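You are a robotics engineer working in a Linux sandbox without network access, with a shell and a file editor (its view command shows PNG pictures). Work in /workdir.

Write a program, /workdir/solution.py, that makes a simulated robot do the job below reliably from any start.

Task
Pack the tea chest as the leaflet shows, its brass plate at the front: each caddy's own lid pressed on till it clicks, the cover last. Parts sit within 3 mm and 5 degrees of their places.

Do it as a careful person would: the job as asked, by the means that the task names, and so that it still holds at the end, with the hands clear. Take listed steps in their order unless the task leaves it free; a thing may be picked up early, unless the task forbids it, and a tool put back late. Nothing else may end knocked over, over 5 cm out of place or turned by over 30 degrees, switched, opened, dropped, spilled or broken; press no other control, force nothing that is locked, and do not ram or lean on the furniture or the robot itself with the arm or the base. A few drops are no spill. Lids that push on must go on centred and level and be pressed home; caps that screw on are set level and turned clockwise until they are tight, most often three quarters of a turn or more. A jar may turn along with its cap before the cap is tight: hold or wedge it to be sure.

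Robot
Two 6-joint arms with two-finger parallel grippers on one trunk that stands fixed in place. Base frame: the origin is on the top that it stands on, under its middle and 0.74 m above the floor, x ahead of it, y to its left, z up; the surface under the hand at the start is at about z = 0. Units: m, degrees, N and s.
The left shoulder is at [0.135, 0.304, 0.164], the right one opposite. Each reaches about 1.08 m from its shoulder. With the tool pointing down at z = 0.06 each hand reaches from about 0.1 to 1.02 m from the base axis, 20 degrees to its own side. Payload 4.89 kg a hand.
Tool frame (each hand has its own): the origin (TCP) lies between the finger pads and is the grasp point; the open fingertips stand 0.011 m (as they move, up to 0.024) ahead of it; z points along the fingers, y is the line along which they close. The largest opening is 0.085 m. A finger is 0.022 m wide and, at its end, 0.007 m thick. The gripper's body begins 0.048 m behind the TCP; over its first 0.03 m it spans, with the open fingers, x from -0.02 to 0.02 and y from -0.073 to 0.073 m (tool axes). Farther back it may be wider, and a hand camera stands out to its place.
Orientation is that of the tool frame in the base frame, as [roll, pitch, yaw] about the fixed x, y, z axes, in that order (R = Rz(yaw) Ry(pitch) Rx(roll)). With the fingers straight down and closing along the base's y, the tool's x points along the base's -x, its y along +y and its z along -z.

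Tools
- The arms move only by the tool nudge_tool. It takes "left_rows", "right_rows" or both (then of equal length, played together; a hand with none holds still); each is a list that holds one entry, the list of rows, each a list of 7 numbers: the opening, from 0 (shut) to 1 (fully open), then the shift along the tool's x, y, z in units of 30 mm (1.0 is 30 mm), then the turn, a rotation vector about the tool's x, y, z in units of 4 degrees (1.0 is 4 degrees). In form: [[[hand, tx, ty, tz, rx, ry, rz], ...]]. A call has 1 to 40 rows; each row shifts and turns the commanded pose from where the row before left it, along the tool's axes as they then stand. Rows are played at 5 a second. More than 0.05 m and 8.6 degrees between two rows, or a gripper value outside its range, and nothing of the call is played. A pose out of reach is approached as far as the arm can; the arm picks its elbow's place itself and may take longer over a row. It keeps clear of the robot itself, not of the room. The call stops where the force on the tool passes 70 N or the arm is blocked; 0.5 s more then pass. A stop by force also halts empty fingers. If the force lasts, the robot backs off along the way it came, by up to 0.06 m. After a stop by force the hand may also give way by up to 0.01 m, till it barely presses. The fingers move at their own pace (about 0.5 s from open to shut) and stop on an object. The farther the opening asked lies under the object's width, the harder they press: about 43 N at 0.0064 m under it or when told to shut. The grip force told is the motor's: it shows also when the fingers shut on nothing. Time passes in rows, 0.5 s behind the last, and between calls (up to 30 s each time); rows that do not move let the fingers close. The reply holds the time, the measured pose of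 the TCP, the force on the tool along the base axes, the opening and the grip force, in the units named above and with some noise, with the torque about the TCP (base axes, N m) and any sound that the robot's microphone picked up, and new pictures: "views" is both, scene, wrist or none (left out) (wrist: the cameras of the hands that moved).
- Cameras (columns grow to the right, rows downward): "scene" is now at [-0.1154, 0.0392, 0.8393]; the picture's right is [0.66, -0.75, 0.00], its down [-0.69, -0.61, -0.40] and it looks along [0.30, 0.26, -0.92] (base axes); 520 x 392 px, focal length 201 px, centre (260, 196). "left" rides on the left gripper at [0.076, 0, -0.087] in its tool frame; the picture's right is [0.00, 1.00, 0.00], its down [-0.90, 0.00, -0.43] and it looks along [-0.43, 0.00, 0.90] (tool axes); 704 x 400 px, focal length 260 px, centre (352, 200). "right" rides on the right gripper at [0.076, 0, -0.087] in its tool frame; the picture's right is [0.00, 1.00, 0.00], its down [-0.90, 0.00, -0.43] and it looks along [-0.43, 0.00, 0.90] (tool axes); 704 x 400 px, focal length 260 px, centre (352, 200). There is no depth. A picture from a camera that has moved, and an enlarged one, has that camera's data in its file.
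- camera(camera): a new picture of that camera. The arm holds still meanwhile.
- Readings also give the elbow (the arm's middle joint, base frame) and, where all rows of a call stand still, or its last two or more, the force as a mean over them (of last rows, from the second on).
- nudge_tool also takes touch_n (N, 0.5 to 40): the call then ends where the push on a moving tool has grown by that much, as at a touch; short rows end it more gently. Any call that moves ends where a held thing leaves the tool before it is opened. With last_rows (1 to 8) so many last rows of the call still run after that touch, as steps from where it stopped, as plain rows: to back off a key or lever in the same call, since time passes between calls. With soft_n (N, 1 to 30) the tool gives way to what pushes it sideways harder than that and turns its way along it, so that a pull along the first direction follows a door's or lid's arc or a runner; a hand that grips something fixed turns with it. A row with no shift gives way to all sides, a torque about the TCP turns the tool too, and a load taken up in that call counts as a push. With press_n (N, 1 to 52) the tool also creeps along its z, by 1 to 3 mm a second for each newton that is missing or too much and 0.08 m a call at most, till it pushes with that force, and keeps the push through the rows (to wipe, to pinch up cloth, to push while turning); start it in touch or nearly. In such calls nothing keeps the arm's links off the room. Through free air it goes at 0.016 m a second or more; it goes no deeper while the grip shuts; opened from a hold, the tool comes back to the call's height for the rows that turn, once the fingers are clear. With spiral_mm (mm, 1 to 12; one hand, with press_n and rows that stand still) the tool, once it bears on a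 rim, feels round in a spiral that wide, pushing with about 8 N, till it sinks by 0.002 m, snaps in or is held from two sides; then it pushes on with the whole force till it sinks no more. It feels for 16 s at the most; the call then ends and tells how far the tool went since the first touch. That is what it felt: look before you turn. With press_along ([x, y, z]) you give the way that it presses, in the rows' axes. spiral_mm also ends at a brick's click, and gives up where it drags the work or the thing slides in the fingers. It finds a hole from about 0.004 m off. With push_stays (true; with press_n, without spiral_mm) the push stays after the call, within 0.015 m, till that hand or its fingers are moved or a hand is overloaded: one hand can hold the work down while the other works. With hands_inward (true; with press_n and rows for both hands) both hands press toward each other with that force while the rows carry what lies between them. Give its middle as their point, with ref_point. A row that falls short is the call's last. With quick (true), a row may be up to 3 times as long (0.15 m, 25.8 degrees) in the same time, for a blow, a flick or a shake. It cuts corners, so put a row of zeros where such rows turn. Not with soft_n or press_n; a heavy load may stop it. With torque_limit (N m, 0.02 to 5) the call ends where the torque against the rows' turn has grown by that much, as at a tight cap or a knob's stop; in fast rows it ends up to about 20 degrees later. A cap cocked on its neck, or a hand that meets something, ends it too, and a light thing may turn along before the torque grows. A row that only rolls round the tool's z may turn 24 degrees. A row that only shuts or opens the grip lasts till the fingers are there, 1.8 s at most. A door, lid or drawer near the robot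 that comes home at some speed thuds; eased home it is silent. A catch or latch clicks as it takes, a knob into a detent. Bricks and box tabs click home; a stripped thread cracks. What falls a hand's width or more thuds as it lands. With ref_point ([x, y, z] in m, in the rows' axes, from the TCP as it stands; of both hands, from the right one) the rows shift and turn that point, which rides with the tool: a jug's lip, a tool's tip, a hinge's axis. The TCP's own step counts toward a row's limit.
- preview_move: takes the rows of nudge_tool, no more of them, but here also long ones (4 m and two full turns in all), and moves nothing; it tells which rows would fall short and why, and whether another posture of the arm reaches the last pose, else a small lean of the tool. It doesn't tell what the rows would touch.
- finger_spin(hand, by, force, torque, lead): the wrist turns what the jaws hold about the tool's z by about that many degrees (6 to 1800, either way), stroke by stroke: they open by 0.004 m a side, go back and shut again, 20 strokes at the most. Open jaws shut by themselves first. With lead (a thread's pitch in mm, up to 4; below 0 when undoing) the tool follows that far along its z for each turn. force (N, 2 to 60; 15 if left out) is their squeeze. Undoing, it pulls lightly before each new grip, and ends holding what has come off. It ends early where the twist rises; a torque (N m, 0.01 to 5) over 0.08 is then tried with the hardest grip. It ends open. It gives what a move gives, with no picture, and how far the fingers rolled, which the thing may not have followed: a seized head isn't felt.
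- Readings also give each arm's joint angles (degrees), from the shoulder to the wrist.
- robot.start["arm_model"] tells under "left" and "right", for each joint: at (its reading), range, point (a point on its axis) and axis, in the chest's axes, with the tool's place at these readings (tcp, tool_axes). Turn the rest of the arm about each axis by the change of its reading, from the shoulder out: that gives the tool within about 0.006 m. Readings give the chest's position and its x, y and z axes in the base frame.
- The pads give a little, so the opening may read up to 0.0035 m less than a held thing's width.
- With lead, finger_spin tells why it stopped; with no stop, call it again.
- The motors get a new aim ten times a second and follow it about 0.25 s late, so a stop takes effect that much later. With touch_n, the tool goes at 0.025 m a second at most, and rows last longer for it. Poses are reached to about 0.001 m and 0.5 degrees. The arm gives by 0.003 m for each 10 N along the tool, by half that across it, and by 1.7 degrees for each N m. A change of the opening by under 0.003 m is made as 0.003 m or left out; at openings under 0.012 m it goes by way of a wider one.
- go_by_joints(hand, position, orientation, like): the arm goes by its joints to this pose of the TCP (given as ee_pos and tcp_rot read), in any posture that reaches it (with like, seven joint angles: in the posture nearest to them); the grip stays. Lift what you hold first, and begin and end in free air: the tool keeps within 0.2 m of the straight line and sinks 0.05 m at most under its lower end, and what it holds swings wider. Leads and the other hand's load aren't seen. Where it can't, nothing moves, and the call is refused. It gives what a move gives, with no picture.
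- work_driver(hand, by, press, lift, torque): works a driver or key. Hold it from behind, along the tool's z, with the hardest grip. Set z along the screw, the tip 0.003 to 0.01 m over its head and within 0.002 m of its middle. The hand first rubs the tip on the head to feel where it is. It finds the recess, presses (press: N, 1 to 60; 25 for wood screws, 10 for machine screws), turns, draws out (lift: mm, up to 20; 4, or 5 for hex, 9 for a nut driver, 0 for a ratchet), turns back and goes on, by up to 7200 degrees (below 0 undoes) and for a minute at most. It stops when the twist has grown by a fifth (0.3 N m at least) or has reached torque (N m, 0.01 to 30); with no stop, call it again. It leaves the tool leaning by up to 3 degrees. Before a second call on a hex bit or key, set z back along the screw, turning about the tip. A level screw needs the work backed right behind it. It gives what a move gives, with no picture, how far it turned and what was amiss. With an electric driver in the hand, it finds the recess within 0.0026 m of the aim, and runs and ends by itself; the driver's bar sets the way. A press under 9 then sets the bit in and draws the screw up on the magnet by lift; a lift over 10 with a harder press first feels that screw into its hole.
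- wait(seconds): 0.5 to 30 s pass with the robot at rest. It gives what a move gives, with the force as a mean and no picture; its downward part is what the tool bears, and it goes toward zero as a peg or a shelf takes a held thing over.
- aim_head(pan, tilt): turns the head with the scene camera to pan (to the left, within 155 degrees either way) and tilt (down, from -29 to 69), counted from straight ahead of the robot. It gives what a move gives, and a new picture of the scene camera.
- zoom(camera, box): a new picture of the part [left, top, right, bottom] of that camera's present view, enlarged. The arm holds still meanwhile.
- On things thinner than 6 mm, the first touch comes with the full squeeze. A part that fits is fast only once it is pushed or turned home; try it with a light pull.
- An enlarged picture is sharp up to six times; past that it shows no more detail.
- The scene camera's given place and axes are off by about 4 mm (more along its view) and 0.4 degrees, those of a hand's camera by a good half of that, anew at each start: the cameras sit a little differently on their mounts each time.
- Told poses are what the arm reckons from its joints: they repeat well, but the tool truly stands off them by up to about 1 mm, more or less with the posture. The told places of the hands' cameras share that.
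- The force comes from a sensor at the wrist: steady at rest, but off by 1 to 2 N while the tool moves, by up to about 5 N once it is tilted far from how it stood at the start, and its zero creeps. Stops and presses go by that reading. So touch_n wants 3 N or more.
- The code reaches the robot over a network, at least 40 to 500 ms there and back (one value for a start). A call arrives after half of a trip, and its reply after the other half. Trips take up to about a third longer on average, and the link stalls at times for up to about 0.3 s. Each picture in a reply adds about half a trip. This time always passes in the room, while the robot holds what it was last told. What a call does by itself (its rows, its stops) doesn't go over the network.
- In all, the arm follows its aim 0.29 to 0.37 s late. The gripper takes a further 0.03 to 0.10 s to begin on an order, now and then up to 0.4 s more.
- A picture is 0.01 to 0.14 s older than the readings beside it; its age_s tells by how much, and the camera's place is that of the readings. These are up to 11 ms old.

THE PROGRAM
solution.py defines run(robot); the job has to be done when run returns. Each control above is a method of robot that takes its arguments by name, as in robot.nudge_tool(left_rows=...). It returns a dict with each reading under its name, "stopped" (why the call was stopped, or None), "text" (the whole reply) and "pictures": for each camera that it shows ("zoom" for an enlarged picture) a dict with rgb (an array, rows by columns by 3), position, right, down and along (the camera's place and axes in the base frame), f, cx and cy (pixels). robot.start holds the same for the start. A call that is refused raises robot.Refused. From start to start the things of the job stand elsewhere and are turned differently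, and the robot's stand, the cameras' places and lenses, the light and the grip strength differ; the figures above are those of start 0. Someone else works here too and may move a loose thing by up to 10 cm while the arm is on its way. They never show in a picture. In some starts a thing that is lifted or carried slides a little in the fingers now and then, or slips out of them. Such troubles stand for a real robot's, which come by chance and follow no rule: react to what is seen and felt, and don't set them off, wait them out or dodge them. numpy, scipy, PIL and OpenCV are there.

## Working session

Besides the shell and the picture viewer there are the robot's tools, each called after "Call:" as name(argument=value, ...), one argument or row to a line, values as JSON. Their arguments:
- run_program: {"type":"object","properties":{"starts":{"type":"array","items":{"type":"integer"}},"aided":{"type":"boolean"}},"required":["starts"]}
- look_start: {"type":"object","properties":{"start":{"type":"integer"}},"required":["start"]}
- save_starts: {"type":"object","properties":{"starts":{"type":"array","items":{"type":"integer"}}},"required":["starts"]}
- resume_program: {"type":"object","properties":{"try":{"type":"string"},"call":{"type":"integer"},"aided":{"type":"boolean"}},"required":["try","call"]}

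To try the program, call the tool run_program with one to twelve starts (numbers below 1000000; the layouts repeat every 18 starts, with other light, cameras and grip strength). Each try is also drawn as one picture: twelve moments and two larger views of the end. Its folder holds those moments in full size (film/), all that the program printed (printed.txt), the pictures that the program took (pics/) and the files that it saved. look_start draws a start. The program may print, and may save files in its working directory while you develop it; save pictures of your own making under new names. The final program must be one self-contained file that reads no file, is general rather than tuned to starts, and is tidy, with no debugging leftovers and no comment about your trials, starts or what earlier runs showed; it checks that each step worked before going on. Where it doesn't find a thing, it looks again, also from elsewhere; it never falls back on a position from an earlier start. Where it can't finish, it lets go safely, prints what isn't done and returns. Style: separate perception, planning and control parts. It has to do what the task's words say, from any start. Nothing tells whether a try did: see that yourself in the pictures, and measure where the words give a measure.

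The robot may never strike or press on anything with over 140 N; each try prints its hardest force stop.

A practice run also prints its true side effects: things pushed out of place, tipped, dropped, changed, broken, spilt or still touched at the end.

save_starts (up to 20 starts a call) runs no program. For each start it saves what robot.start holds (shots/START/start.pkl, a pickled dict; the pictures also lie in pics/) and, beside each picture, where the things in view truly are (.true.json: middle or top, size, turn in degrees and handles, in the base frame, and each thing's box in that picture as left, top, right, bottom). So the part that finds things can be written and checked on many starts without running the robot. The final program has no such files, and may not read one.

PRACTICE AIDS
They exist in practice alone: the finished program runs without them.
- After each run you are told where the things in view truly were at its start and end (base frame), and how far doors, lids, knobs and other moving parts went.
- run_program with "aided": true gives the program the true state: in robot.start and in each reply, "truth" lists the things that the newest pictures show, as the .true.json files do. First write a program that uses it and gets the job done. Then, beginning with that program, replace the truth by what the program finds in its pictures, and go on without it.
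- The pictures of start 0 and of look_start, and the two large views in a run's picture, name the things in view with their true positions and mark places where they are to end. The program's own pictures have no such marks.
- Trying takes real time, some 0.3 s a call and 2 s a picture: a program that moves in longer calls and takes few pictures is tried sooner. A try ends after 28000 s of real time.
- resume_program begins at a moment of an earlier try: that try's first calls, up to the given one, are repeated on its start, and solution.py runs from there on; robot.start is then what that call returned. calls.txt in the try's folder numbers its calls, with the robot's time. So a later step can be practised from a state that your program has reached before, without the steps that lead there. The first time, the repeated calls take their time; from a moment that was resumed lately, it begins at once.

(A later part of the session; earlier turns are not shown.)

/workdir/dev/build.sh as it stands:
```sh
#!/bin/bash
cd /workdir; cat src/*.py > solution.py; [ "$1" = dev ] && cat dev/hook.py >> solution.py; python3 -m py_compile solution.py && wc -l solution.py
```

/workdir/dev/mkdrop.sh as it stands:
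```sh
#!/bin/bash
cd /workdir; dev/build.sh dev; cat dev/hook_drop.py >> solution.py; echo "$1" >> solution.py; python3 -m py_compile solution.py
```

```bash
cd /workdir && cat src/46_fallen.py | cut -c1-200; cat dev/hook.py dev/sub.py dev/runs.py | cut -c1-200
```

```text
# ---------------------------------------------------------------- perception: things in any attitude

SLANTS = 24     # a picture's edges are sorted by so many directions of their normals


def slant_of(normals):
    """The number of an image direction, which is given as a complex number."""
    return np.rint(np.angle(normals) * SLANTS / (2 * np.pi)).astype(int) % SLANTS


class EdgeMap:
    """The sharp edges in a picture that border on a paint and belong to no known thing."""

    def __init__(self, view, paint, known):
        self.view = view
        slope = view.contrast[0] + 1j * view.contrast[1]
        power, doubled = (np.abs(slope) ** 2).mean(axis=-1), (slope ** 2).mean(axis=-1)
        self.normals = np.exp(0.5j * np.angle(gaussian_filter(doubled, 1)))
        pixels = np.moveaxis(np.indices(power.shape)[::-1], 0, -1)
        across = np.stack([self.normals.real, self.normals.imag], axis=-1)
        crest = power >= np.maximum(*[sample(power, pixels + side * across)[..., 0] for side in (-1, 1)])
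        sharp = power > 1.3 * gaussian_filter(power, 2.5) + 1.5 * FAINT_EDGE ** 2
        straight = np.abs(gaussian_filter(doubled, 2.5)) > 0.6 * gaussian_filter(power, 2.5)
        inward = [np.where(crest & sharp & straight & is_painted(view, sample(view.image, pixels + 2.5 * side * across), paint),
                           slant_of(side * self.normals), np.nan) for side in (-1, 1)]
        explained = self.outlines_of(known)
        self.distances = np.array([
            distance_from((np.abs(wrap(np.array(inward) - slant, SLANTS)) <= 1).any(axis=0)
                          & (distance_from(np.abs(wrap(explained - slant, SLANTS / 2)) <= 2) > 2.5))
            for slant in range(SLANTS)])

    def outlines_of(self, things):
        """The slant of these things' outlines, at the pixels where they run."""
        slants = np.full(self.normals.shape, np.nan)
        for thing in things:
            outline = Outline(self.view, thing, [other for other in things if other is not thing], 0)
            if len(outline.points):
                slants[self.cells(outline.pixels)] = slant_of(outline.normals @ (1, 1j))
        return slants

    def cells(self, pixels):
        """Rows and columns."""
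        return tuple(np.moveaxis(np.clip(np.rint(pixels), 0, self.view.size - 1).astype(int), -1, 0)[::-1])

    def planes(self, points):
        """The normals of the planes through the eye in which the edges seen at these points lie."""
        normals = self.normals[self.cells(self.view.project(points))] * self.on_edge(points)
        along = np.column_stack([-normals.imag, normals.real, 0 * normals.real]) @ self.view.pose[:3, :3].T
        return unit(np.cross(points - self.view.eye, along))

    def on_edge(self, points):
        pixels = self.view.project(points)
        return self.view.holds(pixels) & (self.distances.min(axis=0) <= 1)[self.cells(pixels)]

    def overlap(self, kind, middles, axes, blur):
        """For each of many poses, the share of a kind's outline that lies on edges."""
        camera = self.view.pose
        axes, middles = camera[:3, :3].T @ axes, apply(inv(camera), middles)
        ways, points, directions = outline_table(kind)
        nearest = np.argmin(np.einsum("ni,nij->nj", middles, axes) @ ways.T, axis=1)
        points, directions = [column[nearest] @ axes.transpose(0, 2, 1) for column in (points, directions)]
        rays = (points + middles[:, None]) / (points[..., 2:] + middles[:, None, 2:])
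        normals = (directions - directions[..., 2:] * rays) @ (1j, -1, 0)
        pixels = rays[..., :2] * self.view.f + self.view.centre
        nearness = 1 / (1 + (self.distances[(slant_of(normals), *self.cells(pixels))] / blur) ** 2)
        return np.mean(np.minimum(np.abs(normals), 1) * np.where(self.view.holds(pixels), nearness, 0.25), axis=1)


@lru_cache
def outline_table(kind):
    """Ways toward an eye, and for each some points of the outline, counted from the middle, with
    the direction in which it runs clockwise there."""
    ways, table = unit(np.random.default_rng(0).standard_normal((300, 3))), []
    for eye in kind.middle + 0.3 * ways:
        points, directions, inward, _ = kind.outline(eye)
        sense = np.sign((np.cross(directions, inward) * (points - eye)).sum(axis=1, keepdims=True))
        table.append(np.array([points - kind.middle, sense * directions])[:, np.linspace(0, len(points) - 1, 30).astype(int)])
    return ways, *np.swapaxes(table, 0, 1)


def edges_in_space(maps, spot, radius, chance):
    """Points near a spot, with their directions, where all pictures that frame them agree on an edge."""
    points = chance.uniform((-radius, -radius, 0), (radius, radius, 0.12), (1500000, 3)) + (*spot[:2], 0)
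    for edge_map in maps:
        points = points[edge_map.on_edge(points) | ~edge_map.view.frames(points)]
    points = points[np.sum([edge_map.view.frames(points) for edge_map in maps], axis=0) > 1]
    _, spreads, directions = np.linalg.svd(np.stack([edge_map.planes(points) for edge_map in maps], axis=1))
    agreed = (spreads[:, 1] > 0.1) & (spreads[:, 2:] < 0.1).all(axis=1)
    return points[agreed], directions[agreed, 2]


def clearance_near(spot, known):
    """A quick function that tells how far points lie from the table and the known things."""
    cell, corner, size = 3 * MM, np.r_[spot[:2] - 0.3, -0.018], np.array([200, 200, 50])
    points = corner + cell * np.indices(size).reshape(3, -1).T
    grid = points[:, 2].copy()
    for thing in known:
        near = norm(points - thing.middle, axis=1) < thing.kind.radius + 0.01
        grid[near] = np.minimum(grid[near], distance_to([thing], points[near]))
    return lambda asked: grid[np.ravel_multi_index(np.rint((asked - corner) / cell).astype(int).T, size, "clip").T]


def axes_along(directions, chance):
    """Axes whose x runs along each direction, rolled at random."""
    sideways = unit(np.cross(directions, chance.standard_normal(directions.shape)))
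    return np.stack([directions, sideways, np.cross(directions, sideways)], axis=-1)


def rough_poses(maps, kind, spot, radius, known):
    """Poses near a spot in which a kind rests on something with its outline on edges, the likeliest first."""
    chance = np.random.default_rng(0)
    anchors, bearings = edges_in_space(maps, spot, radius + kind.radius, chance)
    if not len(anchors):
        return
    clearance = clearance_near(spot, known)
    hull = kind.points[::1 + len(kind.points) // 60] - kind.middle

    def scores(middles, axes, blur):
        gaps = clearance(middles[:, None] + hull @ axes.transpose(0, 2, 1)).min(axis=1)
        return (np.mean([edge_map.overlap(kind, middles, axes, blur) for edge_map in maps], axis=0)
                - 20 * np.clip(np.abs(gaps) - 0.003, 0, 0.015))

    points, directions = [column.reshape(-1, 3) for column in outline_table(kind)[1:]]
    there, own = chance.integers(len(anchors), size=80000), chance.integers(len(points), size=80000)
    axes = axes_along(bearings[there], chance) @ axes_along(directions[own], chance).transpose(0, 2, 1)
    middles = anchors[there] - np.einsum("nij,nj->ni", axes, points[own])
    ranked = np.argsort(-scores(middles, axes, 4))[:4000]
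    best = ranked[np.unique(np.rint(middles[ranked] / (7 * MM)), axis=0, return_index=True)[1]]
    best = ranked[np.isin(ranked, best)][:700]
    middles, axes = middles[best], axes[best]
    for width in np.geomspace(4, 0.7, 70):
        shifts, turns = width * MM * chance.standard_normal((2, *middles.shape))
        tried = middles + 0.5 * shifts, Rotation.from_rotvec(0.7 * turns / kind.radius).as_matrix() @ axes
        better = scores(*tried, 1 + width) > scores(middles, axes, 1 + width)
        middles[better], axes[better] = tried[0][better], tried[1][better]
    taken = []
    for index in np.argsort(-scores(middles, axes, 1.7)):
        thing = Thing(kind, pose(middles[index], axes[index]) @ pose(-kind.middle))
        if room(thing, known) > -0.004 and all(distance_to([other], thing.points).max() > 0.006 for other in taken):
            taken.append(thing)
            yield thing


def fit_freely(views, thing, others):
    """The thing fitted to pictures from several sides, free to shift and to turn any way."""
    angle = np.degrees(2 * MM / thing.kind.radius)
    roll, spin = angle * (2 if thing.kind in DIVIDERS else 1), 0 if thing.kind in ROUND else angle
    return fit(views, thing, looseness(1.5, 1.5, 1.5, angle, roll, spin), others, thing.pose @ pose(thing.kind.middle))


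def fit_level(views, thing, others):
    """The thing fitted as lying on one of its sides, or None if it is tilted too far for that."""
    axes = thing.pose[:3, :3]
    if thing.kind in ROUND:
        axes = axes @ turn("z", np.degrees(np.arctan2(axes[2, 1], axes[2, 0])))
    steepest = np.argmax(np.abs(axes[2]))
    if abs(axes[2, steepest]) < 0.95:
        return None
    righting, _ = Rotation.align_vectors([(0, 0, np.sign(axes[2, steepest]))], [axes[:, steepest]])
    guess = thing.at(pose(thing.middle, righting.as_matrix() @ axes) @ pose(-thing.kind.middle))
    foot = guess.points[:, 2].min()
    on_table = foot < 0.003
    guess = guess.at(shifted(guess.pose, dz=-foot * on_table))
    spin = 0 if thing.kind in ROUND and steepest == 2 else np.degrees(1.5 * MM / thing.kind.radius)
    return fit(views, guess, looseness(2, 2, 0 if on_table else 2, yaw=spin), others, pose(guess.middle))


SLOT_SPOTS = {LONG: list(product((-0.029, 0.029), np.arange(0.026, 0.042, 0.003))),
              SHORT: list(product((0,), np.arange(0.004, 0.02, 0.003)))}


def turned_over(thing):
    middle = pose(thing.kind.middle)
    return thing.at(thing.pose @ middle @ pose(axes=turn("y", 180)) @ inv(middle))


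def shows_top(view, thing, others):
    """How plainly a picture shows what marks a thing's top from its foot, from 0 to 1."""
    way = unit(apply(inv(thing.pose), view.eye) - thing.kind.middle)

    def lightness(points):
        return np.sort(np.nan_to_num(tints(view, thing, points, others)[:, 2]))

    if thing.kind in DIVIDERS:
        marks = [[tints(view, thing, [(0.002 * np.sign(way[0]), y + aside, z)], others) for aside in (0, -0.006, 0.006)]
                 for y, z in SLOT_SPOTS[thing.kind]]
        contrasts = [min(norm(slot - left), norm(slot - right)) for slot, left, right in marks
                     if len(slot) and len(left) and len(right)]
        return min(np.sum(contrasts) / len(marks) / 0.08, 1)
    if thing.kind is CADDY and way[2] > 0.4:
        return float(grain(view, thing, 0.058) > 0.055)
    if thing.kind is LID and way[2] < -0.4:
        wall, floor = lightness(ring(0.0205, 0, 48)), lightness(ring(0.006, 0, 12))
        return float(len(floor) > 0 and np.median(floor) - wall[:12].mean() > 0.1)
    return 0.0


def has_paint(views, thing, paint):
    """Whether no other paint explains a caddy's or a lid's tint better, whichever way up it is."""
    seen = np.vstack([tints(view, way, PAINTED_SPOTS[thing.kind]) for view in views for way in (thing, turned_over(thing))])
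    return len(seen) > 0 and tint_misfits(np.median(seen, axis=0), [paint, *PAINTS.values()], 0.5).argmin() == 0


def find_anyhow(views, lost, paint, radius, known):
    """A thing near where it was, in whatever attitude, from pictures taken from several sides; or None."""
    maps = [EdgeMap(view, paint, known) for view in views]

    def is_possible(thing):
        distances = distance_to(known, thing.points)
        return (distances.min() > -0.003 and np.percentile(distances, 70) > 0.0025
                and (thing.kind not in ROUND or has_paint(views, thing, paint)))

    def merit(thing):
        overlaps = [edges.overlap(thing.kind, thing.middle[None], thing.pose[None, :3, :3], 1.7) for edges in maps]
        tells = [shows_top(view, thing, known) - shows_top(view, turned_over(thing), known) for view in views]
        return (thing.support + np.mean(overlaps) + 0.15 * np.mean(tells)
                + 0.06 * thing.lies_level + 0.02 * thing.stands)

    guesses = [lost, *islice(rough_poses(maps, lost.kind, lost.middle, radius, known), 12)]
    if lost.kind in TOP_FIGURES:
        guesses += [thing for thing in find_all(views[0], lost.kind, known) if apart(thing.pose, lost.pose) < radius]
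    fitted = [fitting(views, way, known) for guess in guesses for way in (guess, turned_over(guess))
              for fitting in (fit_freely, fit_level)]
    best = max(filter(is_possible, filter(None, fitted)), key=merit, default=None)
    return replace(lost, pose=best.pose, support=best.support) if best and merit(best) > 1.0 else None


# ======== dev hook ========
import pickle as _pk, traceback as _tb, time as _time
np.set_printoptions(precision=1, suppress=True, linewidth=200)
_LOG = open('log.txt', 'w'); _S = dict(t=0, n=0, pics=0, truth=None, job=None); _SHOTS = []; _T = {}
def _log(*a):
    print(f"[{_S['n']} {_S['t']:.0f}s]", *a, file=_LOG, flush=True)
class _Robot:
    def __init__(s, r): s.r = r; s.start = r.start; s.Refused = r.Refused
    def __getattr__(s, name):
        f = getattr(s.r, name)
        def call(**k):
            t0, s0 = _time.time(), _S['t']; r = f(**k); _S['n'] += 1; _S['t'] = r.get('time') or _S['t']
            a = _T.setdefault(name + ('/short' if name == 'nudge_tool' and _S['t'] - s0 < 2.6 else ''), [0, 0, 0]); a[0] += 1; a[1] += _time.time() - t0; a[2] += _S['t'] - s0
            if r.get('pictures'): _S['truth'] = r.get('truth'); _S['pics'] += 1; _S['rgb'] = list(r['pictures'].values())[0]['rgb']
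            if name == 'preview_move' and 'every row' not in r['text']: _log('   preview', list(k)[0][:1], r['text'][r['text'].find('(row'):][:70])
            if r.get('stopped') or r.get('heard'): _log('   stopped', str(r.get('stopped'))[:110], 'heard', r.get('heard'), 'gap', r.get('left_finger_gap'), r.get('right_finger_gap'))
            return r
        return call
def _p(T): return f"({T[0,3]*1000:.1f},{T[1,3]*1000:.1f},{T[2,3]*1000:.1f} y{yaw_of(T):.1f} t{min(tilt_of(T),180-tilt_of(T)):.1f})"
def _err(t):
    key = {'chest': 'tea chest', 'caddy': 'tea caddy', 'lid': 'caddy lid'}.get(t.kind.name, t.kind.name)
    c = [q for q in _S['truth'] or [] if key in q['name']]
    if not c: return ''
    q = min(c, key=lambda q: norm(q['centre'] - t.middle))
    return f"err{(t.middle - q['centre']) * 1000} dyaw {wrap(yaw_of(t.pose) - q['yaw'] - 90, 360 if t.kind is CADDY else 180):.1f} TILT {q['tilt']} {q['name'].split()[0]}"
_fit = fit
def fit(view, thing, loose, others=(), pivot=None):
    import sys
    r = _fit(view, thing, loose, others, pivot); who = sys._getframe(1).f_code.co_name
    if who not in ('<listcomp>', '<genexpr>', 'find_all', 'dividers_in_rack', 'fit_freely', 'fit_level') and (len(view) == 1 or not r or r.support < .6):
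        _log(f"  fit#{len(_SHOTS)-1}", who, thing.kind.name, r and f"{r.support:.2f} {_p(r.pose)} moved{(r.middle - thing.middle) * 1000} {_err(r)}")
        _SHOTS[-1]['fits'].append((thing.kind.name, thing.pose, loose, pivot, r and r.pose, [(o.kind.name, o.pose) for o in others]))
    return r
_fa = find_anyhow
def find_anyhow(views, lost, paint, radius, known):
    r = _fa(views, lost, paint, radius, known)
    _log('  ANYHOW', lost.kind.name, radius, 'round', np.round(lost.middle * 1000), r and f"s{r.support:.2f} at {r.middle * 1000} tilt {tilt_of(r.pose):.0f} {_err(r)}")
    _SHOTS[-1]['anyhow'] = (len(views), lost.kind.name, lost.pose, paint, radius, [(o.kind.name, o.pose) for o in known], r and r.pose)
    return r
_picture = Arm.picture
def _pic(s, box):
    v = _picture(s, box)
    _SHOTS.append(dict(jpg=cv2.imencode('.jpg', _S['rgb'][..., ::-1], [cv2.IMWRITE_JPEG_QUALITY, 97, cv2.IMWRITE_JPEG_SAMPLING_FACTOR, cv2.IMWRITE_JPEG_SAMPLING_FACTOR_444])[1] if len(_SHOTS) < 230 el
                       things={n: (t.kind.name, t.pose) for n, t in _S['job'].things.items()}))
    _log(f" picture#{len(_SHOTS)-1}", s.side, _p(s.tool), f"f{v.f:.0f}")
    return v
Arm.picture = _pic
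_follow = Arm.follow
def _f(s, poses, **k):
    r = _follow(s, poses, **k)
    if len(poses) > 1 and poses[-1] is poses[-2] or k: _log('      at', _p(s.tool), 'aim', poses[-1][:3, 3] * 1000, 'F', s.force, 'M', np.round(s.torque * 100), *k.values())
    return r
Arm.follow = _f
def _wrap(name):
    f = getattr(Job, name)
    def g(s, *a, **k):
        _log(name, *[getattr(x, 'name', None) or getattr(x, 'side', None) or (x if isinstance(x, str) else '') for x in a])
        try: r = f(s, *a, **k)
        except Setback as e: _log('SETBACK', name, e); raise
        if name == 'plan' and r: _log('  ->', r.arm.side, 'pick', _p(r.carry.pick), 'drop', _p(r.carry.drop), 'w', r.carry.grip.width, 'open', round(r.carry.grip.opening, 3), 'G' * r.carry.grip.ground
        if name == 'grasp': _log('  gap', a[0].arm.gap)
        if name in ('set_down', 'offset_from_seat'): _log('  =>', name, r and round(r * 1000, 1))
        if name == 'read_label': _log('  label', r, _err(s.things[a[1]]))
        return r
    setattr(Job, name, g)
for _n in ('search', 'examine', 'plan', 'plan_to_table', 'locate', 'mislay', 'grasp', 'read_label', 'bring_over', 'check_seated', 'offset_from_seat', 'set_down', 'put_back', 'press_home', 'centre', 'i
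    if hasattr(Job, _n): _wrap(_n)
_init = Job.__init__
def _i(s, robot): _S['job'] = s; _init(s, robot)
Job.__init__ = _i
_run = run
def run(robot):
    t0 = _time.time()
    try: _run(_Robot(robot))
    except SystemError: pass
    except Exception: _log(_tb.format_exc()); print(_tb.format_exc()[-200:])
    finally:
        _pk.dump(_SHOTS, open('log.pkl', 'wb'))
        _log({k: [round(x) for x in v] for k, v in _T.items()}); _log('END', sorted(_S['job'].home), f"real {_time.time()-t0:.0f} cpu {_time.process_time():.0f}")
        print(len(_S['job'].home), 'done', f"real {_time.time()-t0:.0f} cpu {_time.process_time():.0f} sim {_S['t']:.0f} calls {_S['n']} pics {_S['pics']}")
P,F,L,C,J,K,G,S=['/workdir/src/'+n+'.py' for n in ('40_perception','45_finding','50_planning','60_control','70_job','30_kit','10_geometry','20_shapes')]
def sub(f,a,b):
    s=open(f).read(); assert s.count(a)==1,(f,s.count(a),a); open(f,'w').write(s.replace(a,b))
from core import *
KINDS={k.name:k for k in (CHEST,PLATE,RACK,FULL_RACK,LONG,SHORT,CADDY,LID,COVER)}
_C={}
def runlog(run):
    if run not in _C:
        d=glob.glob(f'/workdir/runs/{run}')[0]
        L=pickle.load(open(d+'/log.pkl','rb')); P=sorted(glob.glob(d+'/pics/*_zoom.png'),key=lambda p:int(p.split('/')[-1].split('_')[0]))
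        for q,p in zip(L,P): q['file']=p
        _C[run]=L
    return _C[run]
def rview(q):
    rgb=(cv2.imdecode(q['jpg'],1) if q.get('jpg') is not None else cv2.imread(q['file']))[...,::-1].copy(); T=q['told']
    pic=dict(rgb=rgb,position=T[:3,3],right=T[:3,0],down=T[:3,1],along=T[:3,2],f=q['f'],cx=q['centre'][0]+.5,cy=q['centre'][1]+.5)
    v=View(pic,hand_at(q['tcp'],q['gap']),np.zeros(6) if q['err'] is None else q['err']); v.rgb=rgb
    return v
def rthings(q): return {n:Thing(KINDS[k],p) for n,(k,p) in q['things'].items() if k in KINDS}
def show(items,cols=3,scale=0.8):
    sheet([rview(runlog(r)[i]).rgb for r,i in items],'/workdir/pics/a.png',cols,scale,[f"{r} #{i}" for r,i in items])
```

```bash
cd /workdir && cp -r src dev/backup/src_033 && dev/mkdrop.sh '_P = {LONG: .5, SHORT: .9}; _MOST = 3; _ONLY = DIVIDERS'; df -h /workdir | tail -1; du -sh runs
```

```text
2366 solution.py
/dev/vda        252G  2.4G   79G   3% /
873M	runs
```

Call:
run_program(
  starts=[24,21],
  aided=true,
)

```text
start 24: the program ran to its end; ended at 1460 s after 534 calls; force stops 0; side effects: none; picture: runs/033_start24/film.png
truly, at the start (base frame, m): long divider middle [0.287, 0.22, 0.026], turned -90.0 degrees; short divider middle [0.247, 0.22, 0.026], turned -90.0 degrees; short divider middle [0.207, 0.22, 0.026], turned -90.0 degrees; green tea caddy middle [0.29, -0.244, 0.03], turned -85.0 degrees; red tea caddy middle [0.067, -0.197, 0.03], turned -17.0 degrees; yellow tea caddy middle [0.281, -0.16, 0.03], turned -80.0 degrees; blue tea caddy middle [0.115, -0.113, 0.03], turned -102.0 degrees; white tea caddy middle [0.198, -0.363, 0.03], turned -65.0 degrees; black tea caddy middle [0.167, -0.228, 0.03], turned -115.0 degrees; chest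 cover middle [0.374, 0.201, 0.037], turned -90.0 degrees; green caddy lid middle [0.396, -0.34, 0.008], turned -120.0 degrees; red caddy lid middle [0.372, -0.176, 0.008], turned -83.0 degrees; yellow caddy lid middle [0.412, -0.1, 0.008], turned -90.0 degrees; blue caddy lid middle [0.444, -0.254, 0.008], turned -64.0 degrees; white caddy lid middle [0.447, -0.18, 0.008], turned -90.0 degrees; black caddy lid middle [0.423, -0.02, 0.008], turned 164.0 degrees
truly, at the end (base frame, m): long divider middle [0.276, 0.2, 0.02], turned -94.0 degrees; short divider middle [0.245, 0.22, 0.026], turned -90.0 degrees; short divider middle [0.207, 0.22, 0.026], turned -90.0 degrees; red tea caddy middle [0.067, -0.197, 0.03], turned -17.0 degrees; yellow tea caddy middle [0.281, -0.16, 0.03], turned -80.0 degrees; chest cover middle [0.374, 0.201, 0.037], turned -90.0 degrees; green caddy lid middle [0.396, -0.34, 0.008], turned -120.0 degrees; red caddy lid middle [0.372, -0.176, 0.008], turned -83.0 degrees; yellow caddy lid middle [0.412, -0.1, 0.008], turned -90.0 degrees; blue caddy lid middle [0.444, -0.254, 0.008], turned -64.0 degrees; white caddy lid middle [0.447, -0.18, 0.008], turned -90.0 degrees; black caddy lid middle [0.423, -0.02, 0.008], turned 164.0 degrees; headset body middle [0.147, 0.785, 0.037], turned -90.0 degrees; strap arm middle [0.067, 0.607, 0.068], turned 0.0 degrees; strap arm middle [0.127, 0.607, 0.068], turned 0.0 degrees; earphone middle [-0.018, 0.606, 0.018], turned -90.0 degrees
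DROP long divider
long divider: induced drop
long divider: no arm can carry it
long divider: no arm can carry it
long divider: no arm can carry it
long divider: no arm can carry it
long divider: no arm can carry it
long divider: no arm can carry it
long divider: no arm can carry it
long divider: no arm can carry it
long divider: no arm can carry it
Not done: long divider, first short divider, second short divider, green caddy, red caddy, yellow caddy, blue caddy, white caddy, black caddy, green lid, red lid, yellow lid, blue lid, white lid, black lid, cover
0 done real 1872 cpu 813 sim 1460 calls 534 pics 174

start 21: the program ran to its end; ended at 783 s after 484 calls; force stops 0; side effects: none; picture: runs/033_start21/film.png
truly, at the start (base frame, m): long divider middle [0.287, 0.22, 0.026], turned -90.0 degrees; short divider middle [0.247, 0.22, 0.026], turned -90.0 degrees; short divider middle [0.207, 0.22, 0.026], turned -90.0 degrees; green tea caddy middle [0.292, -0.246, 0.03], turned -93.0 degrees; red tea caddy middle [0.114, -0.221, 0.03], turned -59.0 degrees; yellow tea caddy middle [0.293, -0.151, 0.03], turned -89.0 degrees; blue tea caddy middle [0.148, -0.084, 0.03], turned -125.0 degrees; white tea caddy middle [0.192, -0.337, 0.03], turned -92.0 degrees; black tea caddy middle [0.206, -0.162, 0.03], turned -106.0 degrees; chest cover middle [0.394, 0.247, 0.037], turned -82.0 degrees; green caddy lid middle [0.356, -0.374, 0.008], turned -74.0 degrees; red caddy lid middle [0.364, -0.178, 0.008], turned -91.0 degrees; yellow caddy lid middle [0.43, -0.1, 0.008], turned -98.0 degrees; blue caddy lid middle [0.366, -0.298, 0.008], turned -72.0 degrees; white caddy lid middle [0.442, -0.217, 0.008], turned -91.0 degrees;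 black caddy lid middle [0.403, 0.06, 0.008], turned -62.0 degrees
truly, at the end (base frame, m): long divider middle [0.286, -0.013, 0.03], turned -90.0 degrees; short divider middle [0.286, 0.016, 0.03], turned 180.0 degrees; short divider middle [0.285, -0.042, 0.03], turned -180.0 degrees; green tea caddy middle [0.292, -0.246, 0.03], turned -93.0 degrees; red tea caddy middle [0.114, -0.221, 0.03], turned -59.0 degrees; yellow tea caddy middle [0.293, -0.151, 0.03], turned -89.0 degrees; blue tea caddy middle [0.148, -0.084, 0.03], turned -125.0 degrees; white tea caddy middle [0.192, -0.337, 0.03], turned -92.0 degrees; black tea caddy middle [0.206, -0.162, 0.03], turned -106.0 degrees; chest cover middle [0.394, 0.247, 0.037], turned -82.0 degrees; green caddy lid middle [0.356, -0.374, 0.008], turned -74.0 degrees; red caddy lid middle [0.364, -0.178, 0.008], turned -91.0 degrees; yellow caddy lid middle [0.43, -0.1, 0.008], turned -98.0 degrees; blue caddy lid middle [0.366, -0.298, 0.008], turned -72.0 degrees; white caddy lid middle [0.442, -0.217, 0.008], turned -91.0 degrees; black caddy lid middle [0.403, 0.06, 0.008], turned -62.0 degrees
DROP first short divider
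first short divider: induced drop
first short divider: it came to rest 16 mm above its seat
DROP second short divider
second short divider: induced drop
second short divider: it came to rest -13 mm above its seat
second short divider: it came to rest -12 mm above its seat
3 done real 952 cpu 130 sim 783 calls 484 pics 71
```

```bash
cd /workdir; grep -v "^\[[0-9]* [0-9]*s\]       at\|picture#" runs/033_start24/log.txt | head -90 | cut -c1-200
```

```text
[0 0s] search 
[36 55s] install long divider
[36 55s] examine long divider
[39 57s]   fit#11 refit long divider 0.77 (287.5,219.4,4.0 y0.3 t0.0) moved[-0.  -0.4  0. ] err[ 0.5 -0.6 -0. ] dyaw 0.3 TILT 0 long
[39 57s] plan long divider chest  
[40 57s]   -> left pick (287.8,171.4,44.9 y-89.7 t0.0) drop (287.7,-63.6,48.9 y-89.7 t0.0) w 0.004 open 0.009  righting 0 goal tilt 0 chest
[40 57s] grasp long divider
[42 62s]   fit#12 refit long divider 0.91 (287.3,219.5,4.0 y0.2 t0.0) moved[-0.3  0.   0. ] err[ 0.3 -0.5 -0. ] dyaw 0.2 TILT 0 long
[46 69s]   gap 0.004
[47 70s] DROP long divider 3 of 5
[48 72s] SETBACK install induced drop
[48 72s] mislay long divider
[49 74s] install long divider
[49 74s] locate long divider   
[58 85s]   fit#15 refit rack 0.57 (247.2,219.3,0.0 y0.1 t0.0) moved[-0.2 -0.4  0. ] 
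[58 85s]   ANYHOW long divider 0.2 round [287. 141.  22.] s0.88 at [276.7 199.5  20.3] tilt 90 err[ 0.7 -0.5  0.3] dyaw 0.5 TILT 90 long
[67 116s]   fit#18 refit rack 0.49 (247.7,219.2,0.0 y0.2 t0.0) moved[ 0.5 -0.1  0. ] 
[67 116s]   ANYHOW long divider 0.05 round [277. 200.  20.] s0.88 at [277.3 199.3  19.9] tilt 88 err[ 1.3 -0.7 -0.1] dyaw 0.5 TILT 90 long
[67 116s] locate rack   
[76 149s]   ANYHOW rack 0.2 round [247. 219.   9.] s0.72 at [216.9 220.  -50.2] tilt 71 
[87 178s] mislay long divider
[87 178s] locate long divider   
[96 190s]   ANYHOW long divider 0.2 round [277. 199.  20.] s0.88 at [277.6 200.   19.2] tilt 90 err[ 1.6  0.  -0.8] dyaw 0.3 TILT 90 long
[105 220s]   ANYHOW long divider 0.05 round [278. 200.  19.] s0.85 at [277.5 200.1  19.7] tilt 90 err[ 1.5  0.1 -0.3] dyaw 0.3 TILT 90 long
[105 220s] plan_to_table cover 
[120 257s] mislay long divider
[120 257s] SETBACK install no arm can carry it
[120 257s] install long divider
[120 257s] locate long divider   
[129 271s]   ANYHOW long divider 0.2 round [278. 200.  20.] s0.89 at [277.3 200.   19.8] tilt 90 err[ 1.3 -0.  -0.2] dyaw 0.3 TILT 90 long
[138 303s]   ANYHOW long divider 0.05 round [277. 200.  20.] s0.85 at [277.5 200.2  19.9] tilt 90 err[ 1.5  0.2 -0.1] dyaw 0.2 TILT 90 long
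[138 303s] mislay long divider
[138 303s] locate long divider   
[147 335s]   ANYHOW long divider 0.2 round [277. 200.  20.] s0.89 at [277.3 200.   19.9] tilt 90 err[ 1.3  0.  -0.1] dyaw 0.3 TILT 90 long
[156 367s]   ANYHOW long divider 0.05 round [277. 200.  20.] s0.84 at [277.5 200.1  19.6] tilt 90 err[ 1.5  0.1 -0.4] dyaw 0.3 TILT 90 long
[156 367s] plan_to_table cover 
[171 406s] mislay long divider
[171 406s] SETBACK install no arm can carry it
[171 406s] install long divider
[171 406s] locate long divider   
[180 420s]   ANYHOW long divider 0.2 round [277. 200.  20.] s0.88 at [277.2 200.1  19.8] tilt 90 err[ 1.2  0.1 -0.2] dyaw 0.3 TILT 90 long
[189 450s]   ANYHOW long divider 0.05 round [277. 200.  20.] s0.85 at [277.5 200.   19.7] tilt 90 err[ 1.5 -0.  -0.3] dyaw 0.2 TILT 90 long
[189 450s] mislay long divider
[189 450s] locate long divider   
[198 481s]   ANYHOW long divider 0.2 round [277. 200.  20.] s0.88 at [277.4 200.1  19.9] tilt 90 err[ 1.4  0.1 -0.1] dyaw 0.2 TILT 90 long
[207 512s]   ANYHOW long divider 0.05 round [277. 200.  20.] s0.84 at [277.3 200.   19.8] tilt 90 err[ 1.3 -0.  -0.2] dyaw 0.3 TILT 90 long
[207 512s] plan_to_table cover 
[222 551s] mislay long divider
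[222 551s] SETBACK install no arm can carry it
[222 551s] install long divider
[222 551s] locate long divider   
[231 564s]   ANYHOW long divider 0.2 round [277. 200.  20.] s0.88 at [277.3 200.   19.8] tilt 90 err[ 1.3 -0.  -0.2] dyaw 0.3 TILT 90 long
[240 597s]   ANYHOW long divider 0.05 round [277. 200.  20.] s0.84 at [277.4 200.2  19.8] tilt 90 err[ 1.4  0.2 -0.2] dyaw 0.2 TILT 90 long
[240 597s] mislay long divider
[240 597s] locate long divider   
[249 630s]   ANYHOW long divider 0.2 round [277. 200.  20.] s0.90 at [277.5 200.1  19.5] tilt 90 err[ 1.5  0.1 -0.5] dyaw 0.3 TILT 90 long
[258 660s]   ANYHOW long divider 0.05 round [277. 200.  20.] s0.83 at [277.4 199.9  19.8] tilt 90 err[ 1.4 -0.1 -0.2] dyaw 0.3 TILT 90 long
[258 660s] plan_to_table cover 
[273 698s] mislay long divider
[273 698s] SETBACK install no arm can carry it
[273 698s] install long divider
[273 698s] locate long divider   
[282 712s]   ANYHOW long divider 0.2 round [277. 200.  20.] s0.88 at [277.4 199.9  19.6] tilt 90 err[ 1.4 -0.1 -0.4] dyaw 0.2 TILT 90 long
[291 745s]   ANYHOW long divider 0.05 round [277. 200.  20.] s0.85 at [277.3 200.   19.7] tilt 90 err[ 1.3  0.  -0.3] dyaw 0.3 TILT 90 long
[291 745s] mislay long divider
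[291 745s] locate long divider   
[300 778s]   ANYHOW long divider 0.2 round [277. 200.  20.] s0.87 at [277.3 200.   20. ] tilt 90 err[ 1.3  0.  -0. ] dyaw 0.3 TILT 90 long
[309 812s]   ANYHOW long divider 0.05 round [277. 200.  20.] s0.84 at [277.4 200.   19.9] tilt 90 err[ 1.4 -0.  -0.1] dyaw 0.2 TILT 90 long
[309 812s] plan_to_table cover 
[324 851s] mislay long divider
[324 851s] SETBACK install no arm can carry it
[324 851s] install long divider
[324 851s] locate long divider   
[333 865s]   ANYHOW long divider 0.2 round [277. 200.  20.] s0.88 at [277.3 199.9  19.7] tilt 90 err[ 1.3 -0.1 -0.3] dyaw 0.3 TILT 90 long
[342 897s]   ANYHOW long divider 0.05 round [277. 200.  20.] s0.83 at [277.3 200.1  19.7] tilt 90 err[ 1.3  0.1 -0.3] dyaw 0.3 TILT 90 long
[342 897s] mislay long divider
[342 897s] locate long divider   
[351 931s]   ANYHOW long divider 0.2 round [277. 200.  20.] s0.90 at [277.5 200.1  19.6] tilt 90 err[ 1.5  0.1 -0.4] dyaw 0.3 TILT 90 long
[360 964s]   ANYHOW long divider 0.05 round [277. 200.  20.] s0.84 at [277.3 200.1  19.9] tilt 90 err[ 1.3  0.1 -0.1] dyaw 0.2 TILT 90 long
[360 964s] plan_to_table cover 
[378 1006s] mislay long divider
[378 1006s] SETBACK install no arm can carry it
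[378 1006s] install long divider
[378 1006s] locate long divider   
[387 1020s]   ANYHOW long divider 0.2 round [277. 200.  20.] s0.88 at [277.4 199.9  19.8] tilt 90 err[ 1.4 -0.1 -0.2] dyaw 0.3 TILT 90 long
[396 1052s]   ANYHOW long divider 0.05 round [277. 200.  20.] s0.84 at [277.4 199.9  19.8] tilt 90 err[ 1.4 -0.1 -0.2] dyaw 0.3 TILT 90 long
[396 1052s] mislay long divider
[396 1052s] locate long divider   
[405 1087s]   ANYHOW long divider 0.2 round [277. 200.  20.] s0.89 at [277.5 199.9  19.7] tilt 90 err[ 1.5 -0.1 -0.3] dyaw 0.3 TILT 90 long
[414 1119s]   ANYHOW long divider 0.05 round [278. 200.  20.] s0.84 at [277.3 200.1  19.9] tilt 90 err[ 1.3  0.1 -0.1] dyaw 0.3 TILT 90 long
```

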